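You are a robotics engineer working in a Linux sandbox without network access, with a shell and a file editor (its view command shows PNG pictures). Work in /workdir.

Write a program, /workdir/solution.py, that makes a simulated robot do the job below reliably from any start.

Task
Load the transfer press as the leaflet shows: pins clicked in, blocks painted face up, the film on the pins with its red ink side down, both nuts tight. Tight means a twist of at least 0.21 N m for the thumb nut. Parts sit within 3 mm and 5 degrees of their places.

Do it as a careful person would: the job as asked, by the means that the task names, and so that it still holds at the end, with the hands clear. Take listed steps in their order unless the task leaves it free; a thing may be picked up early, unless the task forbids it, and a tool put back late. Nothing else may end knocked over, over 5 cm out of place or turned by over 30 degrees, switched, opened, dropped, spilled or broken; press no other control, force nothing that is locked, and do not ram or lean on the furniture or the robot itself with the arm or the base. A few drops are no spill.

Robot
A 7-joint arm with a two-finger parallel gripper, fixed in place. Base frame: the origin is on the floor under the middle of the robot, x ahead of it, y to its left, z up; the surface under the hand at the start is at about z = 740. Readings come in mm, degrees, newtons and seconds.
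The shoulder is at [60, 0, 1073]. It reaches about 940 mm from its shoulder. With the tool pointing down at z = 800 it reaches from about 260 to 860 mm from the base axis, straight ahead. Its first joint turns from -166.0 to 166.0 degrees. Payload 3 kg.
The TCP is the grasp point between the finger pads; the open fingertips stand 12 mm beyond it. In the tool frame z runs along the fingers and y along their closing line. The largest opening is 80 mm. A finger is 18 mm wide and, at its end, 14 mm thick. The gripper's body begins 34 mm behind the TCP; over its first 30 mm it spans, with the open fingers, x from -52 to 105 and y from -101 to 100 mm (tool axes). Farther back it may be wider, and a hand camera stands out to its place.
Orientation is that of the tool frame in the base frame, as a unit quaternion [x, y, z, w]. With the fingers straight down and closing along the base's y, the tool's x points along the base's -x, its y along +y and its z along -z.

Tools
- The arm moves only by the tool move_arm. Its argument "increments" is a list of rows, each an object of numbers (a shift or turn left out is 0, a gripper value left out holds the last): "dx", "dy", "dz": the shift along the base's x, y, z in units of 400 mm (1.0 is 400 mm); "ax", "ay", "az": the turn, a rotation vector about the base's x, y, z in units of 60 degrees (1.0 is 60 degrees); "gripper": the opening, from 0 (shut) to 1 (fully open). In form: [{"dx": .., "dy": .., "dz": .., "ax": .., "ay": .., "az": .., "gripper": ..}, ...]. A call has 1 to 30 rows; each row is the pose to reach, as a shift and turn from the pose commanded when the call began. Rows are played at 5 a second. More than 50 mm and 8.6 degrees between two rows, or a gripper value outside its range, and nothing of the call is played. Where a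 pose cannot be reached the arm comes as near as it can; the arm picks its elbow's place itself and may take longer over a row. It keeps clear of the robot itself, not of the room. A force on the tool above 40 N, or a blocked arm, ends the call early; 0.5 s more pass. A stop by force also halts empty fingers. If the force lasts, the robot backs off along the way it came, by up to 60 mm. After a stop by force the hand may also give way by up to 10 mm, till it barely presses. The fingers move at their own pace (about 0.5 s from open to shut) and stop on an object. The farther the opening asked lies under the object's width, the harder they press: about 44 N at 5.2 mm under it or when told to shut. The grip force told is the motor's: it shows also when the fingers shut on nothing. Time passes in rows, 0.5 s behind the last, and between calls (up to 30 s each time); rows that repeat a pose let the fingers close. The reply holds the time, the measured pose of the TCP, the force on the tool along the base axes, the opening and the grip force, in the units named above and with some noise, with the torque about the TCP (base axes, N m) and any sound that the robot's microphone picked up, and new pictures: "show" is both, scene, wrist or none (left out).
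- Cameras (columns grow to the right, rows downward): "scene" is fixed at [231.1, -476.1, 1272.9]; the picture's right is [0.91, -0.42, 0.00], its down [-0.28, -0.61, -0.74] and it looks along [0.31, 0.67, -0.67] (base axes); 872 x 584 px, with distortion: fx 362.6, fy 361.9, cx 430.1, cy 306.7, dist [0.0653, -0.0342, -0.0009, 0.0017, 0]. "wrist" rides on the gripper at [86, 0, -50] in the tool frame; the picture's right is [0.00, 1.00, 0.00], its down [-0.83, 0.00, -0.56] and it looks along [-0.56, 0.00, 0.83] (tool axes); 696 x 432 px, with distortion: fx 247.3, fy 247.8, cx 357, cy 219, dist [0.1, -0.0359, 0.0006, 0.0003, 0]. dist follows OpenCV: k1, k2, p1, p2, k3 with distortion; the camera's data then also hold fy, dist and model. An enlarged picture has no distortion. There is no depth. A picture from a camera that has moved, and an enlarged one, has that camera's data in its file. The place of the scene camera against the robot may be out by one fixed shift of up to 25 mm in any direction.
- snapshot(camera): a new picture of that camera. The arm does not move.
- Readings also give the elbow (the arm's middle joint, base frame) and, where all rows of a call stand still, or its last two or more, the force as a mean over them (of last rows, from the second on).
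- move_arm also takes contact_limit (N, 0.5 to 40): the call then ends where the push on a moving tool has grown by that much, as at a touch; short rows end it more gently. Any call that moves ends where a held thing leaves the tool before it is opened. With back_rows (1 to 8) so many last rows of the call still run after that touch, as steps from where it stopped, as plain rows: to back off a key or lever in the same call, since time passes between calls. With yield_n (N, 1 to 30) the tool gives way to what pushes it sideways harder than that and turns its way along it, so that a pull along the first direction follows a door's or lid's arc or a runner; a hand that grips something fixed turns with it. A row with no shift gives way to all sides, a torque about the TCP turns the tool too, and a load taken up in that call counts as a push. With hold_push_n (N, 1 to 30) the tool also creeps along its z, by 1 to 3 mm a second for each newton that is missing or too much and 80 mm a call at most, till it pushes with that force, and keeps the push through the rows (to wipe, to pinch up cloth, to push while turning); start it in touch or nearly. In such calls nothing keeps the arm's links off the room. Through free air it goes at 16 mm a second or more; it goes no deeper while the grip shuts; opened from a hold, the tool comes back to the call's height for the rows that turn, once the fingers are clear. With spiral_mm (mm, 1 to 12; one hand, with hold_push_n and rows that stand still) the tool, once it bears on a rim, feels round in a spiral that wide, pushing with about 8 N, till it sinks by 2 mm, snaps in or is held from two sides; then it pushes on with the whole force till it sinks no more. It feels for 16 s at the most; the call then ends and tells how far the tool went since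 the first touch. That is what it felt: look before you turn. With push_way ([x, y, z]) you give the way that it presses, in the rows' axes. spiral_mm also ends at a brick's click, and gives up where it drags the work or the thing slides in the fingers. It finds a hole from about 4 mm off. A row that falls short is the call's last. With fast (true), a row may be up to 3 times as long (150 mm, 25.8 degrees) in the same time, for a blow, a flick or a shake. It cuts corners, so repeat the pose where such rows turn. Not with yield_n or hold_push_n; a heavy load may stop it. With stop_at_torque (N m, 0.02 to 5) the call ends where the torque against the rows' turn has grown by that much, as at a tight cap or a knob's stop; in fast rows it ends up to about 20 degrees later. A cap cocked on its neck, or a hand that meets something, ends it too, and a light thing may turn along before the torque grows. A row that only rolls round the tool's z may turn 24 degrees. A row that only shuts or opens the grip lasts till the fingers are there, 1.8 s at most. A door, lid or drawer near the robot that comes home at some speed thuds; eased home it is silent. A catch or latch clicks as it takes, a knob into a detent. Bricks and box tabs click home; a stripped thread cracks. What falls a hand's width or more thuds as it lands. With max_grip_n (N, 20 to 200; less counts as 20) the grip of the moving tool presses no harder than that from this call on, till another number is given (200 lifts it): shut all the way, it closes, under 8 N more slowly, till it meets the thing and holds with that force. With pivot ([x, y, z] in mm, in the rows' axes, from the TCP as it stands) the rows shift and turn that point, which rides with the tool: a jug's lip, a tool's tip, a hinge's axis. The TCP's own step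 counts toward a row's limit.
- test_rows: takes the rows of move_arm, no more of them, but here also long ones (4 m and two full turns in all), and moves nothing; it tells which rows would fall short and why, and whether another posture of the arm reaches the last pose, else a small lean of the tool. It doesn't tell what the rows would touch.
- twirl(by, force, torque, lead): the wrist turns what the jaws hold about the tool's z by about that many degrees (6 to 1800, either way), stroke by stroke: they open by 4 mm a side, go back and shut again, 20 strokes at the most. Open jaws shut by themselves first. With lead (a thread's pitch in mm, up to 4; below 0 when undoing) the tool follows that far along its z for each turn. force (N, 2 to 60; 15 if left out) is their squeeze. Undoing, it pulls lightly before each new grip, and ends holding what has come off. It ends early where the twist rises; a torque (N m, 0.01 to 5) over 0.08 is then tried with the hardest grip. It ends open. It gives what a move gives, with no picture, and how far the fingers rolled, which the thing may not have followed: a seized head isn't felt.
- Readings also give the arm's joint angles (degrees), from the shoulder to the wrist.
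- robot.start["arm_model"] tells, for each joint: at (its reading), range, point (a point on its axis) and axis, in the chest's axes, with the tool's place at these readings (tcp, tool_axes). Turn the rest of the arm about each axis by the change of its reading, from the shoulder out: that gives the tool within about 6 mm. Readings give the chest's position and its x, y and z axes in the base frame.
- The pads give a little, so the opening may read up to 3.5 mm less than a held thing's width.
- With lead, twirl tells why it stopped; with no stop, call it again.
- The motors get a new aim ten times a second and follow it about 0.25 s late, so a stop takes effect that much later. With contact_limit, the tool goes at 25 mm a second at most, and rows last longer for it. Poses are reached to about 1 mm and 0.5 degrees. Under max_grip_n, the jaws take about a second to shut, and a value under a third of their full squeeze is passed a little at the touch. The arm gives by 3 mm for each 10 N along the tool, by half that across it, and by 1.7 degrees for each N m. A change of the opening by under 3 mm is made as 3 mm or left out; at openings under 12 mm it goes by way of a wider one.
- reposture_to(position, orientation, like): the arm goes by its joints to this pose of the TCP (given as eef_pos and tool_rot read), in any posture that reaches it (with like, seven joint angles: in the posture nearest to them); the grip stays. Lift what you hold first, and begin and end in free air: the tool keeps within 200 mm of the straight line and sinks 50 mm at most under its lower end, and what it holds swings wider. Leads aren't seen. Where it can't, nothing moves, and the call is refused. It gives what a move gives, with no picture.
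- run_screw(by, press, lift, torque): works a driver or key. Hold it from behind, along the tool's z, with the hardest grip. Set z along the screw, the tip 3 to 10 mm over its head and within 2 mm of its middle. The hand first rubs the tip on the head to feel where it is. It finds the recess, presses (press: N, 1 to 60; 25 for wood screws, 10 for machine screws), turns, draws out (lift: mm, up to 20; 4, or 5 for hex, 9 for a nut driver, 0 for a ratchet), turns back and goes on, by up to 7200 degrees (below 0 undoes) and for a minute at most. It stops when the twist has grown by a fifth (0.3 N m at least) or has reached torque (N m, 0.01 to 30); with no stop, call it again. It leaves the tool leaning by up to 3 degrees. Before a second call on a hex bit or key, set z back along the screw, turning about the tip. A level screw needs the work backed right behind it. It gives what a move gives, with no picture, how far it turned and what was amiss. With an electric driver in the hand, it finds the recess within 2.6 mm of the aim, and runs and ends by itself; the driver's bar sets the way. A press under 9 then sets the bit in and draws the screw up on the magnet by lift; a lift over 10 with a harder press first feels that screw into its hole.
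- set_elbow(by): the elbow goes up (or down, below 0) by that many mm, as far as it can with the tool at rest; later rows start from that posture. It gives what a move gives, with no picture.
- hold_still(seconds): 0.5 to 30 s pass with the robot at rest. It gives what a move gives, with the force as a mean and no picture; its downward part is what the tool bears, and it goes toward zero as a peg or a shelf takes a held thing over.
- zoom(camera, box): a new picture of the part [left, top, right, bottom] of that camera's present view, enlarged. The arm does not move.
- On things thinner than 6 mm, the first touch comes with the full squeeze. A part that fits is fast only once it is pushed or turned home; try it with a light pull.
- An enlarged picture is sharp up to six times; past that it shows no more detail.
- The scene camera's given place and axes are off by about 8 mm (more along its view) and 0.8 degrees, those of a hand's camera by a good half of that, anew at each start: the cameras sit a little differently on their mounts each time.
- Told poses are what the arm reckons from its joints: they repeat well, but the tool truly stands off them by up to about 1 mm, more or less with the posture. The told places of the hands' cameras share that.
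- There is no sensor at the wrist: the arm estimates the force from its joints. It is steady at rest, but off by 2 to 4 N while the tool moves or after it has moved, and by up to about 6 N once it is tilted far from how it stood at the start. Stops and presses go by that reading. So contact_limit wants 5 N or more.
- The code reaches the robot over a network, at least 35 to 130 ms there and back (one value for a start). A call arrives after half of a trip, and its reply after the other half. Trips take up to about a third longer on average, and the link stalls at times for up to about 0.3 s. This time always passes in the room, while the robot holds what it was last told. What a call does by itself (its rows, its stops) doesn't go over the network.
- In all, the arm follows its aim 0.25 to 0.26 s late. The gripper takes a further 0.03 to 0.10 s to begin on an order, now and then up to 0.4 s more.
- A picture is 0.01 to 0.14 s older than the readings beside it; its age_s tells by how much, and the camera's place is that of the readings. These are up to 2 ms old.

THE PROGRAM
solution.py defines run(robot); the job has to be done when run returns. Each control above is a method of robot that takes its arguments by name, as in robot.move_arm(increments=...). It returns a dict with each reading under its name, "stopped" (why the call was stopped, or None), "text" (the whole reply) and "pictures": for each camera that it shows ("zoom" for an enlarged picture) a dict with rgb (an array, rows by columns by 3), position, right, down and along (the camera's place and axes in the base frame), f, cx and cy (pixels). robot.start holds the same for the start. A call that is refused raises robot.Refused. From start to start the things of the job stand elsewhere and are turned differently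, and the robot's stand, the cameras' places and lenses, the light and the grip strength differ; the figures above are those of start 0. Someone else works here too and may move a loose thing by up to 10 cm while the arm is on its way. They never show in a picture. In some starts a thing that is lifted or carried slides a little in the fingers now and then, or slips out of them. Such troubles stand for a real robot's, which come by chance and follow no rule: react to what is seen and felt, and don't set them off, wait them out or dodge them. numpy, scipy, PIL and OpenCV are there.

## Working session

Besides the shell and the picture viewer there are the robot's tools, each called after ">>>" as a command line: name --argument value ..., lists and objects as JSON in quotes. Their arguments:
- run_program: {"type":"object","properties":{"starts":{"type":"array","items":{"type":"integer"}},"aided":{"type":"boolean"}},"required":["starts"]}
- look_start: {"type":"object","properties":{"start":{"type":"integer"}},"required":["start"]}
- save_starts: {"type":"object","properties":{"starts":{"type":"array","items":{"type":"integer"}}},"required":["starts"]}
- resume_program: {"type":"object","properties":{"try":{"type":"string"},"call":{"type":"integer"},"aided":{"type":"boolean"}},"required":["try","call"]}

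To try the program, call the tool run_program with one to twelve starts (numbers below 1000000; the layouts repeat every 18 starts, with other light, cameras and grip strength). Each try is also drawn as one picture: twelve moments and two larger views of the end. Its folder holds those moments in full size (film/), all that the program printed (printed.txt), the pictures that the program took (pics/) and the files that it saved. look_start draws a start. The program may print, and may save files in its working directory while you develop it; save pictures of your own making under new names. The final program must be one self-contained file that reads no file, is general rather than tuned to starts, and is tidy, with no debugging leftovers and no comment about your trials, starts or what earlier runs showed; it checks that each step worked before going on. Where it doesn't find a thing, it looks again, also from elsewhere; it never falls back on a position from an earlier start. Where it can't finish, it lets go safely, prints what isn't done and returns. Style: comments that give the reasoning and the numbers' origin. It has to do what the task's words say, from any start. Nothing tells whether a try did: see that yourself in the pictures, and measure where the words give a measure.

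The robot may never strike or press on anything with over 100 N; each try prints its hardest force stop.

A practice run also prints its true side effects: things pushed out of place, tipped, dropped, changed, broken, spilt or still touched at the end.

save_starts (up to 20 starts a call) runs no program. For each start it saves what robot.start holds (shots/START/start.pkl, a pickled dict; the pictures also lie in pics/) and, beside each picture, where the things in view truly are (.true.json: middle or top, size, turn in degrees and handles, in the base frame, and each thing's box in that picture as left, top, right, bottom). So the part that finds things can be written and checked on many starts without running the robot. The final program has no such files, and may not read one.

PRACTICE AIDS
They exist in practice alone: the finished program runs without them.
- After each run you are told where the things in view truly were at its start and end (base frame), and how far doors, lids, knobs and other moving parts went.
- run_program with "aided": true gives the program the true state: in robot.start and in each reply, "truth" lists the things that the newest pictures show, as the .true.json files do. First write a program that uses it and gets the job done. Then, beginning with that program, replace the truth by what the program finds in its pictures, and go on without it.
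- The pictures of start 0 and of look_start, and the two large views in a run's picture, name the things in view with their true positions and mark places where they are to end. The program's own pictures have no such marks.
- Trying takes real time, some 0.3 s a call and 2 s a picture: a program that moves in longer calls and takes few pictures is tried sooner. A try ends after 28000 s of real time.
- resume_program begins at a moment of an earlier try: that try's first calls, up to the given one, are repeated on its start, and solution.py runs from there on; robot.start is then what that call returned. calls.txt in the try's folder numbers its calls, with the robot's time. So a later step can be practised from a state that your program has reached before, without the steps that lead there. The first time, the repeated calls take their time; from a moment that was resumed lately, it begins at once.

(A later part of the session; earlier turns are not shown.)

```bash
cd /workdir; cat src/70_grips.py src/80_handling.py
```

```text
# ---------------------------------------------------------------------------------------------
# Ways to take hold of each part. Each has a cost, which says how far it is from the plain way.
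# ---------------------------------------------------------------------------------------------

# `hold` is the part's pose in the tool frame once the fingers have shut on its `width`. A `rough`
# grip shifts or turns the part as it shuts, so it only serves to get it out of a tight place.
Grip = collections.namedtuple("Grip", "cost tool hold opening width rough")

# Beyond -30 degrees the camera, and beyond 45 the hand's back, would meet the bench.
LEANS = (0, 10, -10, 17, -17, 24, -24, 30, -30, 38, 45)
# A pin has to turn by 90 degrees. Taken at these leans it goes in at -20 to -28, where the palm
# clears the studs; for that the pin has to lie on something, or the palm meets the bench.
PIN_LEANS = (70, 66, 62)


def level_grips(at, point, width, yaws, slides, tips, leans=LEANS, cost=0.0, aside=0.0, rough=False):
    """Grips at a point with the closing line level and the fingertips no lower than `tips`."""
    for yaw, lean in itertools.product(yaws, leans):
        hand, (ahead, across, _) = hand_down(yaw, lean)[:3, :3], turn(Z, yaw)[:3, :3].T
        height = max(point[2], tips + TIP * np.cos(np.radians(lean)) + 9 * abs(np.sin(np.radians(lean))))
        for slide in slides:
            tool = pose(hand, np.r_[point[:2], height] + slide * ahead)
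            for price, spare in ((0, 11), (4, 6.5)):
                yield Grip(cost + abs(lean) / 3 + abs(slide - slides[0]) + price, shift(*aside * across) @ tool,
                           inv(tool) @ at, min(80, width + spare + 2 * abs(aside)), width, rough)


def squared(at):
    """A round part's pose with its y level, so that only its heading and tilt are left."""
    return shift(*at[:3, 3]) @ turn(Z, heading(at[:3, 2])) @ turn(Y, tilt(at))


def round_grips(shape, at, rises):
    """Grips across a round part; only one whose axis is plumb can be taken from any side."""
    centre, width = at[:3, 3], 2 * shape.solids.halves[0, 0]
    tips, plumb = lowest(shape.solids.moved(at)) + 1.5, not 10 < tilt(at) < 170
    for yaw in range(0, 360, 10) if plumb else heading(at[:3, 2]) + np.array([0, 180]):
        turned = shift(*centre) @ turn(Z, yaw) @ turn(Y, 180 * round(tilt(at) / 180)) if plumb else squared(at)
        for rise in rises:
            yield from level_grips(turned, centre + rise * Z, width, [yaw], (0, 4, -4), tips + rise, cost=rise)


def pin_grips(at):
    # To go in, it is held towards its thin end, so that the fingertips stay above the press.
    if abs(tilt(at) - 90) > 10:
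        yield from round_grips(PIN, at, (0, 7, 11))
    else:
        yield from round_grips(PIN, at, [0])
        yield from level_grips(squared(at), at[:3, 3], 14, [heading(at[:3, 2])], [11], at[2, 3] - 5.5, PIN_LEANS)


def slanted_grips(at, solid, axes):
    """Grips on a box of a part that does not lie flat, closing along one of the given axes of its own."""
    middle, half = at @ solid[0], solid[1]
    for axis, way in itertools.product(axes, (1, -1)):
        line, width = way * middle[:3, axis], 2 * half[axis]
        slope = np.degrees(np.arcsin(np.clip(line[2], -1, 1)))
        for lean, back, slide in itertools.product(LEANS, range(0, 29, 4), (0, 6, -6)) if abs(slope) < 50 else ():
            tool = shift(*middle[:3, 3]) @ hand_down(heading(line) - 90, lean, slope) @ shift(slide, 0, -back)
            # At least the pads' last 6 mm lie on it.
            if (np.abs(apply(inv(middle) @ tool, (0, 0, TIP - 6))) < half).all():
                yield Grip((abs(lean) + abs(slope)) / 3 + back / 2 + abs(slide), tool, inv(tool) @ at,
                           min(80, width + 10), width, False)


def film_grips(at):
    """Grips on the faces of the film's red tab, coming in askew: the wrist cannot bend far
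    enough to offer it to the press from straight ahead."""
    for side, slant in itertools.product((1, -1), range(-75, 76, 15)):
        hand = shift(80 * np.sin(np.radians(slant)), -63) @ turn(Z, slant) @ pose(np.c_[side * X, -side * Z, Y])
        yield Grip(abs(abs(slant) - 30) / 5, at @ hand, inv(hand), 22, 2, False)


def grips_for(shape, at):
    """The grips that leave a part as it lies until the fingers have shut."""
    along = heading(at[:3, 0])
    if shape is FILM:
        return list(film_grips(at))
    if shape in (PLATEN, BLOCK) and tilt(at) > 5:
        return list(slanted_grips(at, list(shape.solids)[-1], (1,) if shape is PLATEN else (0, 1)))
    if shape is PLATEN:
        # Along its 69 mm handle; off the middle only where the reach is short.
        return list(level_grips(at, apply(at, (0, 0, 11)), 20, (along, along + 180), (0, 8, -8, 16, -16, 24, -24), at[2, 3]))
    if shape is BLOCK:
        # The fingertips stay at least 8 mm up its side, to end above the pocket's rim.
        return [grip for width, yaw in ((69.8, along), (44.8, along + 90)) for rise in (0, 3) for grip in level_grips(
            at, at[:3, 3], width, (yaw, yaw + 180), (0, 5, -5, 10, -10), at[2, 3] - 1 + rise, LEANS[:7], 2 * rise)]
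    return list(pin_grips(at) if shape is PIN else round_grips(shape, at, (0, 5) if 10 < tilt(at) < 170 else [0]))


def rough_grips(shape, at):
    """Grips on a small part from any side: the pads turn it square or hold it by friction. Where
    the palm has no room over it, the hand stands aside and one finger sweeps it to the other."""
    solids, centre = shape.solids.moved(at), at[:3, 3]
    for skew in range(0, 360, 9):
        yaw = heading(at[:3, 2]) + skew
        across = turn(Z, yaw)[:3, 1]
        width = 2 * max(np.abs((solids.poses[:, :3, 3] - centre) @ across)
                        + solids.extent(np.tile(across, (len(solids.round), 1, 1)))[:, 0])
        off_square = min(abs((skew + 90) % 180 - 90), abs(skew % 180 - 90) + 10)
        for aside in (aside for aside in (0, 8, -8, 16, -16, 24, -24) if width + 2 * abs(aside) < 74):
            grips = functools.partial(level_grips, squared(at), centre, width, [yaw], tips=lowest(solids) + 1.5,
                                      cost=8 + off_square / 2 + abs(aside) / 2, aside=aside, rough=True)
            yield from grips(slides=(0, 4, -4))
            # End to end, a pin can be taken from the foot of the leaflet, but only within a few degrees of lean.
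            if shape is PIN and skew % 180 == 90:
                yield from grips(slides=(-7, -6), leans=(-4.5, -6, -8))


def ways_to_lay(shape, at):
    """(price, turn, falls flat) for each way to tip a part that lies at `at` as it is laid down again."""
    # Let go within 35 degrees of flat, a part falls flat. Long ones move as they do so.
    price = 0 if shape in (COLLAR, NUT) else 10
    tips = [(abs(tip) / 2 + price * bool(tip), tip + flip, True) for tip in (0, 12, -12, 24, -24, 35, -35)
            for flip in ((0, 180) if shape is COLLAR else [0])]
    # One that lies upside down is first stood on its side, which it falls onto from 105 degrees.
    if shape in (COLLAR, NUT):
        tips.append((25, min(tilt(at), 105 if shape is NUT else 180), False))
    elif shape is BLOCK and tilt(at) > 120:
        tips += [(tip / 3, way * tip, False) for tip in (90, 105) for way in (1, -1)]
    return [(price, turn(axis, tip), flat) for price, tip, flat in tips for axis in ((X, Y) if shape is BLOCK else [Y])]


# ---------------------------------------------------------------------------------------------
# Picking up and putting down.
# ---------------------------------------------------------------------------------------------

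Plan = collections.namedtuple("Plan", "cost grip goal")
RELEASE = 6.5                                # the fingers open by this much to let a part go
# The room in front of the press that the film's tab will overhang.
UNDER_TAB = Solids([box((-105, 105), (-94, -59), (0, 60))])
# Where the film waits while it would be in the arm's way: in the gap behind the press, leaning on its back edge.
FILM_ASIDE = shift(0, 69.5, 0) @ turn(X, 12 - 90) @ shift(y=-73)


def kind_of(grip):
    return (np.round(grip.hold, 2) + 0).tobytes()


class Handler(Finder):
    def __init__(self, robot):
        super().__init__(robot)
        self.shunned = []                    # tool poses at which a grip has failed
        self.taken = self.bound = None       # the Plans by which the held part came and is to go

    def strain(self, tool, opening, obstacles):
        """The cost of a hand pose: tight gaps, joints near their limits; infinite if impossible."""
        kinematics = self.arm.kinematics
        if tool[2, 2] > -0.1 or not kinematics.may_reach(tool):
            return np.inf
        hand = fingers(opening) + PALM
        wanted = np.r_[[1, 1, 2] * 2, [2] * len(PALM.round)]
        spare = np.inf
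        for rise in (0, 3, 15, 30):
            gaps = hand.moved(shift(z=rise) @ tool).gaps(obstacles) - wanted
            if gaps.min() < 0:
                return np.inf
            # The floor under the fingertips is known well, so their margin is judged 3 mm higher up.
            if rise == 3:
                spare = min(gaps[:6].min(), gaps[6:].min() / 2.5)
        joints = self.posture(tool, obstacles)
        if joints is None or self.posture(shift(z=45) @ tool, obstacles, joints) is None:
            return np.inf
        return 6 * max(0, 3 - spare) + max(0, 25 - kinematics.ease(joints)) / 2 + abs(joints[6] + 45) / 60

    def plan(self, name, grips, goals, without=None):
        """The cheapest grip on a part that serves one of the (cost, pose) goals; or None."""
        shape, at = self.things[name]
        others = self.obstacles(without=[name, without])
        here, beside = near(others, at[:3, 3], 450) + shape.solids.moved(at), near(others, at[:3, 3], 110)
        served, best, goals = {}, Plan(np.inf, None, None), sorted(goals, key=lambda goal: goal[0])
        for grip in sorted(grips, key=lambda grip: grip.cost) if goals else ():
            # Trying a kind of grip on all goals takes a good part of a second.
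            if len(served) > (40 if best.grip else 150):
                break
            if grip.cost + served.get(kind_of(grip), goals[0])[0] >= best.cost:
                continue
            cost = grip.cost + self.strain(grip.tool, grip.opening, here)
            cost += 40 * sum(steps_between(grip.tool, tool, 10, 25) == 1 for tool in self.shunned)
            # Nothing else may lie between the fingers.
            if cost < best.cost and jaws(grip.opening).moved(grip.tool).gaps(beside).min() > 0.5:
                if kind_of(grip) not in served:
                    served[kind_of(grip)] = self.serve(grip, goals, others)
                price, goal = served[kind_of(grip)]
                if cost + price < best.cost and self.way_out(
                        shift(z=30) @ grip.tool, PALM + fingers(grip.opening), here) is not None:
                    best = Plan(cost + price, grip, goal)
        return best if best.grip else None

    def serve(self, grip, goals, obstacles):
        """The cheapest goal for a part in this grip, with its cost."""
        best = (np.inf, None)
        for cost, goal in goals:
            # A search for the very best would take long, and a few points make no difference.
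            if cost < best[0] - 3:
                cost += self.strain(goal @ inv(grip.hold), grip.width + RELEASE, obstacles)
                best = min(best, (cost, goal), key=lambda g: g[0])
        return best

    def perches(self, name, goals):
        """Ways to lay a pin on a front corner of the press, from where it can be taken for the goals."""
        others, lying = self.obstacles(without=[name]), lay(PIN, turn(Y, 90), 0)
        useful = [(grip.cost + self.serve(grip, goals, others)[0], grip) for grip in grips_for(PIN, lying)
                  if grip.opening > 24 and grip.cost >= min(PIN_LEANS) / 3]
        perches = []
        for side, (x, y), yaw in itertools.product((1, -1), ((119, -43), (123, -47)), range(0, 360, 10)):
            perch = self.press @ shift(side * x, y, BED) @ turn(Z, yaw) @ lying
            if PIN.solids.moved(shift(z=3) @ perch).gaps(others).min() > 2.9:
                perches.append((min((cost + self.strain(perch @ inv(grip.hold), grip.opening, others)
                                     for cost, grip in useful if cost < np.inf), default=np.inf), perch))
        return [perch for perch in perches if perch[0] < np.inf]

    def parks(self, name, shun=None):
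        """Ways to lay a part on the bench's front strip where it is easy to take again, not near `shun`."""
        shape, at = self.things[name]
        others = self.obstacles(without=[name])
        spots = [self.bench @ shift(x, y) for x in range(-360, 370, 15) for y in range(-170, -100, 15)]
        columns = Solids(rod(1, (BENCH_Z + 1, BENCH_Z + 220), *spot[:2, 3]) for spot in spots)
        standing = Solids(solid for solid in others + UNDER_TAB.moved(self.press) if solid[0][2, 3] > BENCH_Z)
        room = columns.gaps(standing) - shape.radius
        merit = np.minimum(room, 40) - [distance(spot, at) / 30 + 100 * (shun is not None and distance(spot, shun) < 90)
                                        for spot in spots]
        resting = lay(shape, turn(Y, 90 if shape is PIN else 0), 0)
        plain = min(grips_for(shape, resting), key=lambda grip: grip.cost)
        parks, chosen = [], []
        for i in np.argsort(-merit):
            if room[i] > 3 and len(chosen) < 3 and all(distance(spots[i], other) > 50 for other in chosen):
                places = [spots[i] @ turn(Z, yaw) @ resting for yaw in range(0, 360, 20)]
                strains = [self.strain(place @ inv(plain.hold), plain.opening, others) for place in places]
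                chosen += [spots[i]] * int(min(strains) < np.inf)
                for (k, place), (price, tip, flat) in itertools.product(enumerate(places), ways_to_lay(shape, at)):
                    # A disc that lies flat can be taken from any side, other parts from two.
                    price += min(strains if flat and shape in (COLLAR, NUT) else strains[k % 9::9])
                    if price < np.inf:
                        parks.append((merit.max() - merit[i] + price, lay(shape, place @ tip, BENCH_Z)))
        return parks

    def any_grips(self, name):
        shape, at = self.things[name]
        return grips_for(shape, at) + (list(rough_grips(shape, at)) if shape in SMALL else [])

    def neighbours(self, name):
        """The things within the hand's half length of a part, the nearest first."""
        solids = self.things[name][0].solids.moved(self.things[name][1])
        gaps = {other: shape.solids.moved(at).gaps(solids).min() for other, (shape, at) in self.things.items()}
        return [other for other in sorted(gaps, key=gaps.get) if gaps[other] < 105 and other not in {name, *self.placed}]

    def next_move(self, name, goals):
        """What to move next, and how, to bring a part nearer to its goals; and whether that reaches one."""
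        shape, at = self.things[name]
        grips = grips_for(shape, at)
        plan = self.plan(name, grips, goals)
        if plan:
            return name, plan, True
        if shape is PIN:
            plan = self.plan(name, grips, self.perches(name, goals))
        if not plan and shape not in (FILM, PLATEN):
            grips, goals = self.any_grips(name), self.parks(name)
            plan = self.plan(name, grips, goals)
        for other in [] if plan else self.neighbours(name):
            if THINGS[other] in (*SMALL, BLOCK) and self.plan(name, grips, goals, without=other):
                plan = self.plan(other, self.any_grips(other), self.parks(other, shun=at))
                if plan:
                    return other, plan, False
        return name, plan, False

    def drag_plan(self, name):
        """A slide under one fingertip to where a part can be gripped: the tool's two poses, or None."""
        shape, at = self.things[name]
        others = near(self.obstacles(without=[name]), at[:3, 3], 550)
        floor, top = lowest(shape.solids.moved(at)), -lowest(shape.solids.moved(turn(X, 180) @ at))
        # Lifted off its floor in thought, it may stay as close to other things as it is.
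        raised = shift(z=2.5) @ at
        least = min(1.5, self.clearance([raised], shape.solids, others) - 0.3)
        ends = []
        # A pin would roll out from under the finger unless it goes along its axis.
        for yaw in heading(at[:3, 2]) + np.arange(0, 360, 180 if shape is PIN else 20):
            for length in range(20, 141, 15):
                slide = shift(*length * turn(Z, yaw)[:3, 0])
                if (self.clearance([raised, slide @ raised], shape.solids, others) < least
                        or abs(floor_at(others, (slide @ at)[:3, 3]) - floor) > 8):
                    break
                grips = sorted(grips_for(shape, slide @ at), key=lambda grip: grip.cost)[:72]
                ease = min(grip.cost + self.strain(grip.tool, grip.opening, others) for grip in grips)
                ends += [(ease + length / 8, slide)] if ease < np.inf else []
        # The fingertip's middle is 47 mm from the open hand's; leaning lowers its edge.
        tools = [shift(*at[:2, 3], top + 0.16 * abs(lean)) @ hand_down(yaw, lean) @ shift(0, 47 * way, -TIP)
                 for lean in (0, 8, -8, 15, -15) for yaw in range(0, 360, 10) for way in (1, -1)]
        tools = sorted(((self.strain(tool, 80, others) + tilt(tool @ DOWN) / 3, tool) for tool in tools), key=lambda t: t[0])
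        for _, slide in sorted(ends, key=lambda end: end[0]):
            for tool in (tool for cost, tool in tools if cost < np.inf):
                if all(self.strain(t, 80, others) < np.inf for t in cut([tool, slide @ tool], 10, 5)[::-1]):
                    return tool, slide @ tool
        return None

    def stroke(self, start, end, opening):
        """Set the fingertips on something and slide them; 5 N on top take a loose part along."""
        arm = self.arm
        self.travel(shift(z=25) @ start, opening)
        arm.settle(shift(z=8) @ start)
        left = self.lower(start, 5, 5, 1)
        dbg("stroke", rel(self, start), rel(self, end), left)
        if abs(left) > 4:
            raise Lost("the fingertips did not land where they should")
        arm.push(5, 3)
        end = shift(z=arm.tool[2, 3] - end[2, 3]) @ end
        arm.follow([end] * 3, mm=2.5, degrees=1, hold_push_n=5, push_way=[0, 0, -1])
        show(self, "slid")
        arm.relieve()
        arm.go([shift(z=25) @ arm.tool], mm=5)

    def work_loose(self, name):
        """Make room round a part that no grip gets at."""
        shape, at = self.things[name]
        x, y, _ = apply(inv(self.press), at[:3, 3])
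        if abs(x) < 150 and y > 59 and distance(self.press, self.bench) < 12 and "yellow block" not in self.placed:
            # It is in the gap behind the press, which is pulled 25 mm forward by its middle pocket's rim.
            start = self.press @ shift(0, POCKET_Y - 24, BED + TIP) @ hand_down(90)
            self.stroke(start, shift(*-32 * self.press[:3, 1]) @ start, 0)
            self.follow_press(self.press @ shift(y=-25))
            self.note_press()
            return
        loose = shape in (*SMALL, BLOCK)
        tools = loose and self.drag_plan(name)
        if tools:
            self.stroke(*tools, 80)
            self.things[name] = (shape, tools[1] @ inv(tools[0]) @ at)
        elif loose and "film" not in self.placed and self.plan(name, self.any_grips(name), self.parks(name), without="film"):
            self.put_down(self.fetch("film", lambda: [(0, self.press @ FILM_ASIDE)]))
        else:
            raise Trouble(f"there is no way to take hold of the {name}")

    def stow_film(self):
        """Stand the film in its holder again, feeling across the ridge for the slot."""
        self.examine("holder")
        holder = self.things["holder"][1]
        slot = holder @ turn(Z, 180 * (holder[:3, 1] @ self.bench[:3, 1] < 0)) @ IN_SLOT
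        tool = self.bring_over(self.fetch("film", lambda: [(0, slot)]), 30)
        for across in (0, 1, -1, 2, -2, 3, -3):
            aim = shift(*across * slot[:3, 2]) @ tool
            self.arm.settle(shift(z=26) @ aim)
            left = self.lower(aim, 2, 5, 1)
            dbg("slot", across, left)
            if left < 3:
                return self.let_go(slot)
            self.arm.go([shift(z=26) @ aim], mm=4)
        raise Trouble("the film does not go back into its holder")

    def fetch(self, name, goals):
        """Get a part into the hand for one of the goals(); it or a neighbour may have to be shifted first."""
        twins = [other for other in self.things if THINGS[other] is THINGS[name] in SMALL and other not in {name, *self.placed}]
        for _ in range(8):
            self.examine(name)
            moved, plan, final = self.next_move(name, goals())
            if moved != name:
                self.examine(moved)
                moved, plan, final = self.next_move(name, goals())
            if plan:
                self.pick(moved, plan)
                if final:
                    return plan
                self.put_down(plan)
                if moved == name and "film" in self.things and distance(self.things["film"][1], self.press @ FILM_ASIDE) < 20:
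                    self.stow_film()
            elif twins and twins[0] in self.things:
                # The two of a pair are alike, and with the other one gone there is more room.
                twin = twins.pop()
                self.things[name], self.things[twin] = self.things[twin], self.things[name]
            else:
                self.work_loose(name)
        raise Trouble(f"the {name} will not lie as it is needed")

    def pick(self, name, plan):
        arm, grip, (shape, at) = self.arm, plan.grip, self.things[name]
        dbg("pick", name, rel(self, at), "tool", rel(self, grip.tool), "cost", grip.cost, "open", grip.opening, "rough" * grip.rough)
        # Until it has worked, this grip counts as one that failed.
        self.shunned.append(grip.tool)
        self.travel(shift(z=30) @ grip.tool, grip.opening)
        tool = self.confirm(name) @ inv(at) @ grip.tool
        arm.go([shift(z=20) @ tool], mm=10)
        arm.settle(shift(z=20) @ tool)
        if self.lower(tool, 0, 8) > 2.5:
            arm.go([shift(z=30) @ tool], mm=8)
            for other in self.neighbours(name):
                self.examine(other)
            raise Lost(f"the fingers met something on the way to the {name}")
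        hold = inv(arm.tool) @ tool @ grip.hold
        hold[1, 3] = grip.hold[1, 3]
        # In small steps, so that a part that is swept along is not flung.
        for opening in np.arange(grip.opening - 5, grip.width, -5) if grip.rough else ():
            arm.grip(opening)
        arm.grip(0, max_grip_n=200)
        show(self, "grip")
        # The pads give by up to 3.5 mm.
        if not (3 if grip.rough else max(0.5, grip.width - 4)) < arm.width < grip.width + 2:
            arm.grip(grip.opening)
            raise Lost(f"the fingers did not shut on the {name}")
        self.shunned.pop()
        self.held, self.grip_width = Held(name, shape, hold), arm.width
        self.taken, self.bound = Plan(0, grip, arm.tool @ hold), plan
        del self.things[name]
        way = -30 * at[:3, 1] if shape is FILM else 15 * Z
        reply = arm.follow([shift(*way) @ arm.tool], mm=4, contact_limit=15)
        show(self, "lift")
        self.feel()
        if reply["stopped"] and distance(arm.tool, tool) < 6:
            self.let_go(arm.tool @ hold)
            raise Trouble(f"the {name} is stuck")

    def feel(self):
        """The fingers shut altogether when a part leaves them. Just over its old or its new place,
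        it may have fallen right into that."""
        if self.held and self.arm.width < min(self.grip_width / 2, 4):
            (name, _, hold), self.held = self.held, None
            lost_at = self.arm.tool @ hold
            self.hints[name] = [lost_at] + [plan.goal for plan in (self.taken, self.bound)
                                            if np.linalg.norm((plan.goal - lost_at)[:2, 3]) < 25]
            dbg("LOST", name, rel(self, lost_at))
            raise Lost(f"the {name} slipped out of the fingers")

    def lower(self, target, beyond, limit=6, mm=2):
        """Down to a pose and `beyond`, till something is touched. Returns the height left over."""
        self.arm.follow([shift(z=-beyond) @ target], mm=mm, contact_limit=limit)
        show(self, "lower")
        self.feel()
        return self.arm.tool[2, 3] - target[2, 3]

    def see_held(self, also=()):
        """Measure how the part sits in the fingers now. Returns the picture, which shows `also` too."""
        arm, (name, shape, hold) = self.arm, self.held
        view = arm.zoom(np.vstack([corners(shape, arm.tool @ hold, 6), *also]))
        self.feel()
        # Between flat pads a part can only slide and turn in their plane. The smallest changes are the likeliest.
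        score, slides = 0, itertools.product((0, -2, 2, -5, 5), (0, -5, 5, 10, 15), (0, -10, 10))
        for x, z, tip in sorted(slides, key=np.linalg.norm):
            seen, merit = fit([view], HELD_BLOCK if shape is BLOCK else shape, view.tool @ twist((x, 0, z, 0, tip, 0)) @ hold,
                              (2, 0.4, 2, 0.7, 4, 0.7), 2.0, self.obstacles(), view.tool)
            merit -= np.linalg.norm((x, z, tip)) / 200
            if merit >= score or not (x or z or tip):
                at, score = seen, merit
            if score > 0.68:
                break
        dbg("held", name, score, (x, z, tip), untwist(inv(view.tool) @ at @ inv(hold))[3:], (inv(view.tool) @ at - hold)[:3, 3])
        keep(view, [(shape, at), (PRESS, self.press, (0, 255, 0), self.obstacles() + shape.solids.moved(at))])
        if score > 0.4:
            self.held = Held(name, shape, inv(view.tool) @ at)
        return view

    def see_held_film(self):
        """The hand's camera sees the held film edge-on, so the fixed one has to tell whether it has slid."""
        tool, hold = self.arm.tool, self.held.hold
        view = self.scene_view(corners(FILM, tool @ hold, 25))
        self.feel()
        rough = [at for _, at in search([view], FILM, [tool @ turn(Y, a) @ hold for a in range(-16, 17, 2)], 14, 1.0)]
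        seen, score = best_fit([view], FILM, rough, (3, 0.7, 3, 0.7, 3, 0.7), 3, Solids(), tool)
        holes = shift(y=FILM_HOLE_Y)
        dbg("held film", score, untwist(inv(tool @ hold @ holes) @ seen @ holes)); keep(view, [(FILM, seen)])
        # That camera is good to about 2 mm. Between flat pads the film can only have moved in its own plane.
        if score > LIKELY and distance(seen @ holes, tool @ hold @ holes) > 4:
            slid = inv(tool @ hold) @ seen
            self.held = self.held._replace(hold=hold @ shift(*slid[:2, 3]) @ turn(Z, heading(slid[:3, 0])))

    def bring_over(self, plan, height, marks=()):
        """Hold the part `height` above its goal, true to the press as seen at the marks. Returns the tool's goal."""
        arm, goal = self.arm, plan.goal
        self.travel(shift(z=height) @ goal @ inv(self.held.hold))
        if self.held.shape is FILM:
            self.see_held_film()
        elif not plan.grip.rough:
            view = self.see_held(marks)
        if len(marks):
            covers = self.covers() + self.held.shape.solids.moved(view.tool @ self.held.hold)
            seen, score = fit([view], PRESS, self.press, (0.7, 0.7, 0.3, 0, 0, 0), 1.5, covers)
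            dbg("press seen", score, untwist(inv(self.press) @ seen)[:3])
            if score > 0.5 and distance(seen, self.press) < 2.5:
                goal = seen @ inv(self.press) @ goal
        tool = goal @ inv(self.held.hold)
        arm.settle(shift(z=height) @ tool)
        self.feel()
        return tool

    def let_go(self, at):
        arm, (name, shape, _) = self.arm, self.held
        arm.relieve()
        self.things[name], self.held = (shape, at), None
        arm.grip(min(80, arm.width + RELEASE + 1))
        arm.go([shift(z=30) @ arm.tool], mm=8)

    def put_down(self, plan):
        dbg("put down", self.held.name, rel(self, plan.goal), "tool", rel(self, plan.goal @ inv(plan.grip.hold)), plan.cost)
        self.lower(self.bring_over(plan, 45 if self.held.shape is FILM else 12), 3, 5, 1)
        self.let_go(plan.goal)
```

```bash
cd /workdir; sed -n '365,400p' runs/044_start99/calls.txt | cut -c1-100 | grep -n zoom; ls runs/044_start99/pics | grep png | sort -n | awk -F_ '$1>365 && $1<400'; cat src/60_cell.py | sed -n 1,120p; cat dev/exp.py
```

```text
9:373 752.4 s zoom
13:377 756.1 s zoom
17:381 760.2 s zoom
21:385 766.7 s zoom
26:390 781.8 s zoom
32:396 809.3 s zoom
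373_zoom.png
387_zoom.png
391_zoom.png
396_zoom.png


# ---------------------------------------------------------------------------------------------
# The robot at the bench: what stands where, and getting about without touching it.
# ---------------------------------------------------------------------------------------------

def hand_down(yaw, lean=0.0, slope=0.0):
    """A tool pose whose camera looks along `yaw`. Leaning raises the camera's side; `slope` is the closing line's."""
    return turn(Z, yaw) @ turn(X, slope) @ turn(Y, lean) @ DOWN


# The arm lags and cuts corners by some mm at speed, so it crosses the bench with this much room.
ROOMY = 14
# Loose parts may have been moved since they were seen; with that room over this, the hand clears them.
CLUTTER = Solids([box((-400, 400), (-215, 254), (0, 11))])

Held = collections.namedtuple("Held", "name shape hold")      # `hold` is its pose in the tool frame


class Cell:
    def __init__(self, robot):
        self.robot, self.arm = robot, Arm(robot)
        self.press = self.bench = None       # the press is loose; the bench's frame is where it first stood
        self.things = {}                     # name: (shape, pose)
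        self.held = None
        self.scene_correction = np.eye(4)

    def covers(self, without=()):
        return Solids(solid for name, (shape, at) in self.things.items() if name not in without
                      for solid in shape.solids.moved(at))

    def obstacles(self, without=()):
        return PRESS.solids.moved(self.press) + (ROOM + WALL).moved(self.bench) + self.covers(without)

    def posture(self, tool, obstacles, joints=None):
        """Joints for a tool pose at which wrist and forearm touch nothing; or None."""
        kinematics = self.arm.kinematics
        joints = kinematics.natural(tool) if joints is None else kinematics.solve(tool, joints)
        if joints is None or (kinematics.links(joints).gaps(obstacles + kinematics.BODY).min() < 5
                              or PALM.moved(tool).gaps(kinematics.BODY).min() < 20):
            return None
        return joints

    def body(self, opening):
        """The hand with what it holds, in the tool frame."""
        held = self.held.shape.solids.moved(self.held.hold) if self.held else Solids()
        return PALM + fingers(opening) + held

    def way_out(self, tool, body, obstacles):
        """The nearest pose, straight from `tool`, above which the way up is free; or None."""
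        # The hand may stay as close to things as it is, but come no closer.
        least = min(3, self.clearance([tool], body, obstacles) - 0.5)
        ways = [-tool[:3, 2]] + [turn(Z, a)[:3, 0] for a in range(0, 360, 45)]
        for step in [np.zeros(3)] + [length * way for length in (25, 50, 90) for way in ways]:
            out = shift(*step) @ tool
            if (self.clearance([tool, out, shift(z=150) @ out], body, obstacles) > least
                    and (not step.any() or self.posture(out, obstacles) is not None)):
                return out
        return None

    def travel(self, target, opening=None):
        """Go to a pose, getting out from under things first and in under them last."""
        arm, obstacles = self.arm, self.obstacles()
        bodies = self.body(arm.width), self.body(arm.width if opening is None else opening)
        first, last = (self.way_out(t, body, obstacles) for t, body in zip((arm.tool, target), bodies))
        if last is None or self.posture(target, obstacles) is None:
            raise Trouble("a pose is out of reach")
        # The arm lets its elbow sink sideways over time, but the plans reckon with it up.
        if abs(arm.joints[2]) > 25:
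            arm.note(self.robot.set_elbow(by=200))
            dbg("elbow", arm.joints)
        if first is not None and distance(first, arm.tool) > 1:
            arm.go([first], mm=10)
        body = bodies[0] + bodies[1]
        # Close to the wall or to the robot itself the hand has no room to turn.
        detours = [], [self.hub(last)], [self.hub(arm.tool), self.hub(last)]
        if not any(self.cross([*stops, last], lift, body, opening) for stops in detours for lift in (0, 100)):
            dbg("HUB", rel(self, arm.tool), arm.joints, rel(self, target))
            arm.follow([shift(z=max(0, BENCH_Z + 260 - arm.tool[2, 3])) @ arm.tool], mm=20, opening=opening)
            self.reposture(shift(z=BENCH_Z + 300 - last[2, 3]) @ self.hub(last))
            if not any(self.cross([last], lift, body, opening) for lift in (0, 100, 200)):
                raise Trouble("there is no free way to a pose")
        if distance(last, target) > 1:
            arm.go([target], mm=10)

    def hub(self, tool):
        """A pose drawn in or out till the wrist is at an easy distance from the shoulder's axis."""
        out = (apply(tool, (0, 0, -210)) - self.arm.kinematics.points[0]) * (1, 1, 0)
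        return shift(*unit(out) * np.clip(np.linalg.norm(out), 380, 480) - out) @ tool

    def route(self, stops, lift, body):
        """The way through the stops, no higher over what stands between than is safe, so that
        nothing has far to fall; or None. It runs at least `lift` above its lower end."""
        kinematics, pace = self.arm.kinematics, 20 if self.held else 35
        way, joints = [self.arm.tool.copy()], self.arm.joints
        for start, stop in zip(way + stops, stops):
            goal = kinematics.natural(stop)
            if goal is None:
                return None
            # The hand turns as it would if all joints ran evenly, which is the way that they allow.
            count = max(steps_between(start, stop, pace, 7), int(np.abs(goal - joints).max() / 8))
            way += [pose(kinematics.forward(joints + p * (goal - joints))[0][:3, :3], between(start, stop, p)[:3, 3])
                    for p in np.arange(1, count) / count] + [stop.copy()]
            joints = goal
        terrain = PRESS.solids.moved(self.press) + (ROOM + CLUTTER).moved(self.bench) + self.covers()
        low = min(way[0][2, 3], way[-1][2, 3]) + lift
        for t in way:
            t[2, 3] = low if self.held else max(low, t[2, 3])
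            while (lack := ROOMY - body.moved(t).gaps(terrain).min()) > 0:
                t[2, 3] += max(lack, 5)
        # Each height is kept for a step before and behind, and reached by a slope.
        heights = np.array([t[2, 3] for t in way])
        for i, t in enumerate(way):
            t[2, 3] = (heights - 1.5 * pace * np.maximum(np.abs(np.arange(len(way)) - i) - 1, 0)).max()
        return way

    def cross(self, stops, lift, body, opening):
        """Up, along the route and down. Returns whether it is clear and within the arm's reach."""
        arm, obstacles, way = self.arm, self.obstacles(), self.route(stops, lift, body)
        if way is None:
def show(c,tag):
    r=LAST_REPLY[0]
    dbg(' ',tag,'t%.0f'%r['clock'],'tcp',apply(inv(c.press),c.arm.tool[:3,3]),'F',r['force'],'w',r['width'],'g',r['grasp_force'],'stop',(r['stopped'] or '')[:60],'|',[l for l in r['text'].split('\n') if l.split(':')[0] not in STD and l!=r['stopped']])
LAST_REPLY=[None]
STD=['clock', 'eef_pos', 'tool_rot', 'force', 'mean force', 'ft_torque', 'width', 'grasp_force', 'joint angles', 'elbow', "joints allow a turn about the tool's z of", 'chest position', 'chest axes','truth']
def rel(c,at): 
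    r=inv(c.press)@at; return np.r_[r[:3,3],heading(r[:3,0]),r[:3,2]]
IMS=[]
def keep(view,items):
    cv2.imwrite('h%02d.jpg'%len(IMS),draw(view,items)[...,::-1]); dbg('   pic',len(IMS)); IMS.append(1)
def draw(view,items,up=1,gamma=.7):
    im=(255*(np.clip(view.image,0,255)/255)**gamma).astype('u1'); im=cv2.resize(im,None,fx=up,fy=up,interpolation=cv2.INTER_CUBIC)
    for it in items:
        shape,at=it[:2]; col=it[2] if len(it)>2 else (255,0,255)
        rows=visible_edges(view,shape,at,it[3] if len(it)>3 else Solids())
        for u,v in view.project(apply(at,rows[:,:3])):
            cv2.circle(im,(int(((u+.5)*up-.5)*16),int(((v+.5)*up-.5)*16)),14,col,-1,cv2.LINE_AA,4)
    return im
SHAPES=dict(PIN=PIN,COLLAR=COLLAR,NUT=NUT,BLOCK=BLOCK,PLATEN=PLATEN,BOARD=BOARD,HOLDER=HOLDER,FILM=FILM)
def sname(S): return [k for k,v in SHAPES.items() if v is S][0]
class Counted:
    def __init__(s,r): s.r=r; s.n=0; s.start=r.start; s.Refused=r.Refused
    def __getattr__(s,k):
        def f(**a):
            s.n+=1; r=getattr(s.r,k)(**a); LAST_REPLY[0]=r
            if r.get('stopped') and 'changed by as much' not in r['stopped']: dbg('STOP call',s.n,k,r['stopped'][:70],'tcp',np.array(r['eef_pos']),'J',np.array(r['joint angles']).round(),'F',r['force'])
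            return r
        return f
def slim(st):
    d=dict(st); d['pictures']={k:dict(w,rgb=w['rgb'].shape) for k,w in st['pictures'].items()}; return d
SAVED={}
def dump_station(v):
    if id(v) not in SAVED:
        SAVED[id(v)]=(v,'station_%d.pkl'%len(SAVED)); d=dict(v.__dict__); d['image']=np.clip(d['image']+.5,0,255).astype('u1'); d['blockers']=list(d['blockers']); d['before']=None; _pk.dump(d,open(SAVED[id(v)][1],'wb'))
    return SAVED[id(v)][1]
def load_station(f):
    v=View.__new__(View); v.__dict__=_pk.load(open(f,'rb')); v.image=v.image.astype('f4'); v.blockers=Solids(v.blockers); return v
def checkpoint(c,tag):
    _pk.dump(dict(start=slim(c.robot.start),press=c.press,bench=c.bench,corr=c.arm.correction,things={k:(sname(S),at) for k,(S,at) in c.things.items() if k!='unseen'},placed=c.placed,scorr=c.scene_correction,hints=c.hints,stations={k:dump_station(v) for k,v in c.stations.items()}),open(f'state_{tag}.pkl','wb')); dbg('CHECKPOINT',tag,'call',c.robot.n)
def restore(cls,robot,f):
    d=_pk.load(open(f,'rb'))
    for w in d['start']['pictures'].values(): w['rgb']=np.zeros(w['rgb'],'u1') if isinstance(w['rgb'],tuple) else w['rgb']
    robot=Counted(robot); robot.start=d['start']; c=cls(robot); robot.c=c; c.press=d['press']; c.bench=d.get('bench',c.press); c.arm.correction=d['corr']
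    c.things={k:(SHAPES[S],at) for k,(S,at) in d['things'].items()}
    c.placed=d['placed'] or set(); c.scene_correction=d.get('scorr',np.eye(4)); c.hints=d.get('hints',{})
    c.stations={k:load_station(f.rsplit('/',1)[0]+'/'+n) for k,n in d.get('stations',{}).items()}
    c.arm.note(robot.hold_still(seconds=.5)); return c

def true(c,name=None,cam='wrist'):
    r=c.robot.snapshot(camera=cam); o=[]
    for t in r.get('truth',[]):
        if name is None or name in t['name']: o.append((t['name'],apply(inv(c.bench),t['centre']).round(1).tolist(),round((t['yaw']-heading(c.bench[:3,0])+180)%360-180,1)))
    return str(o)
```

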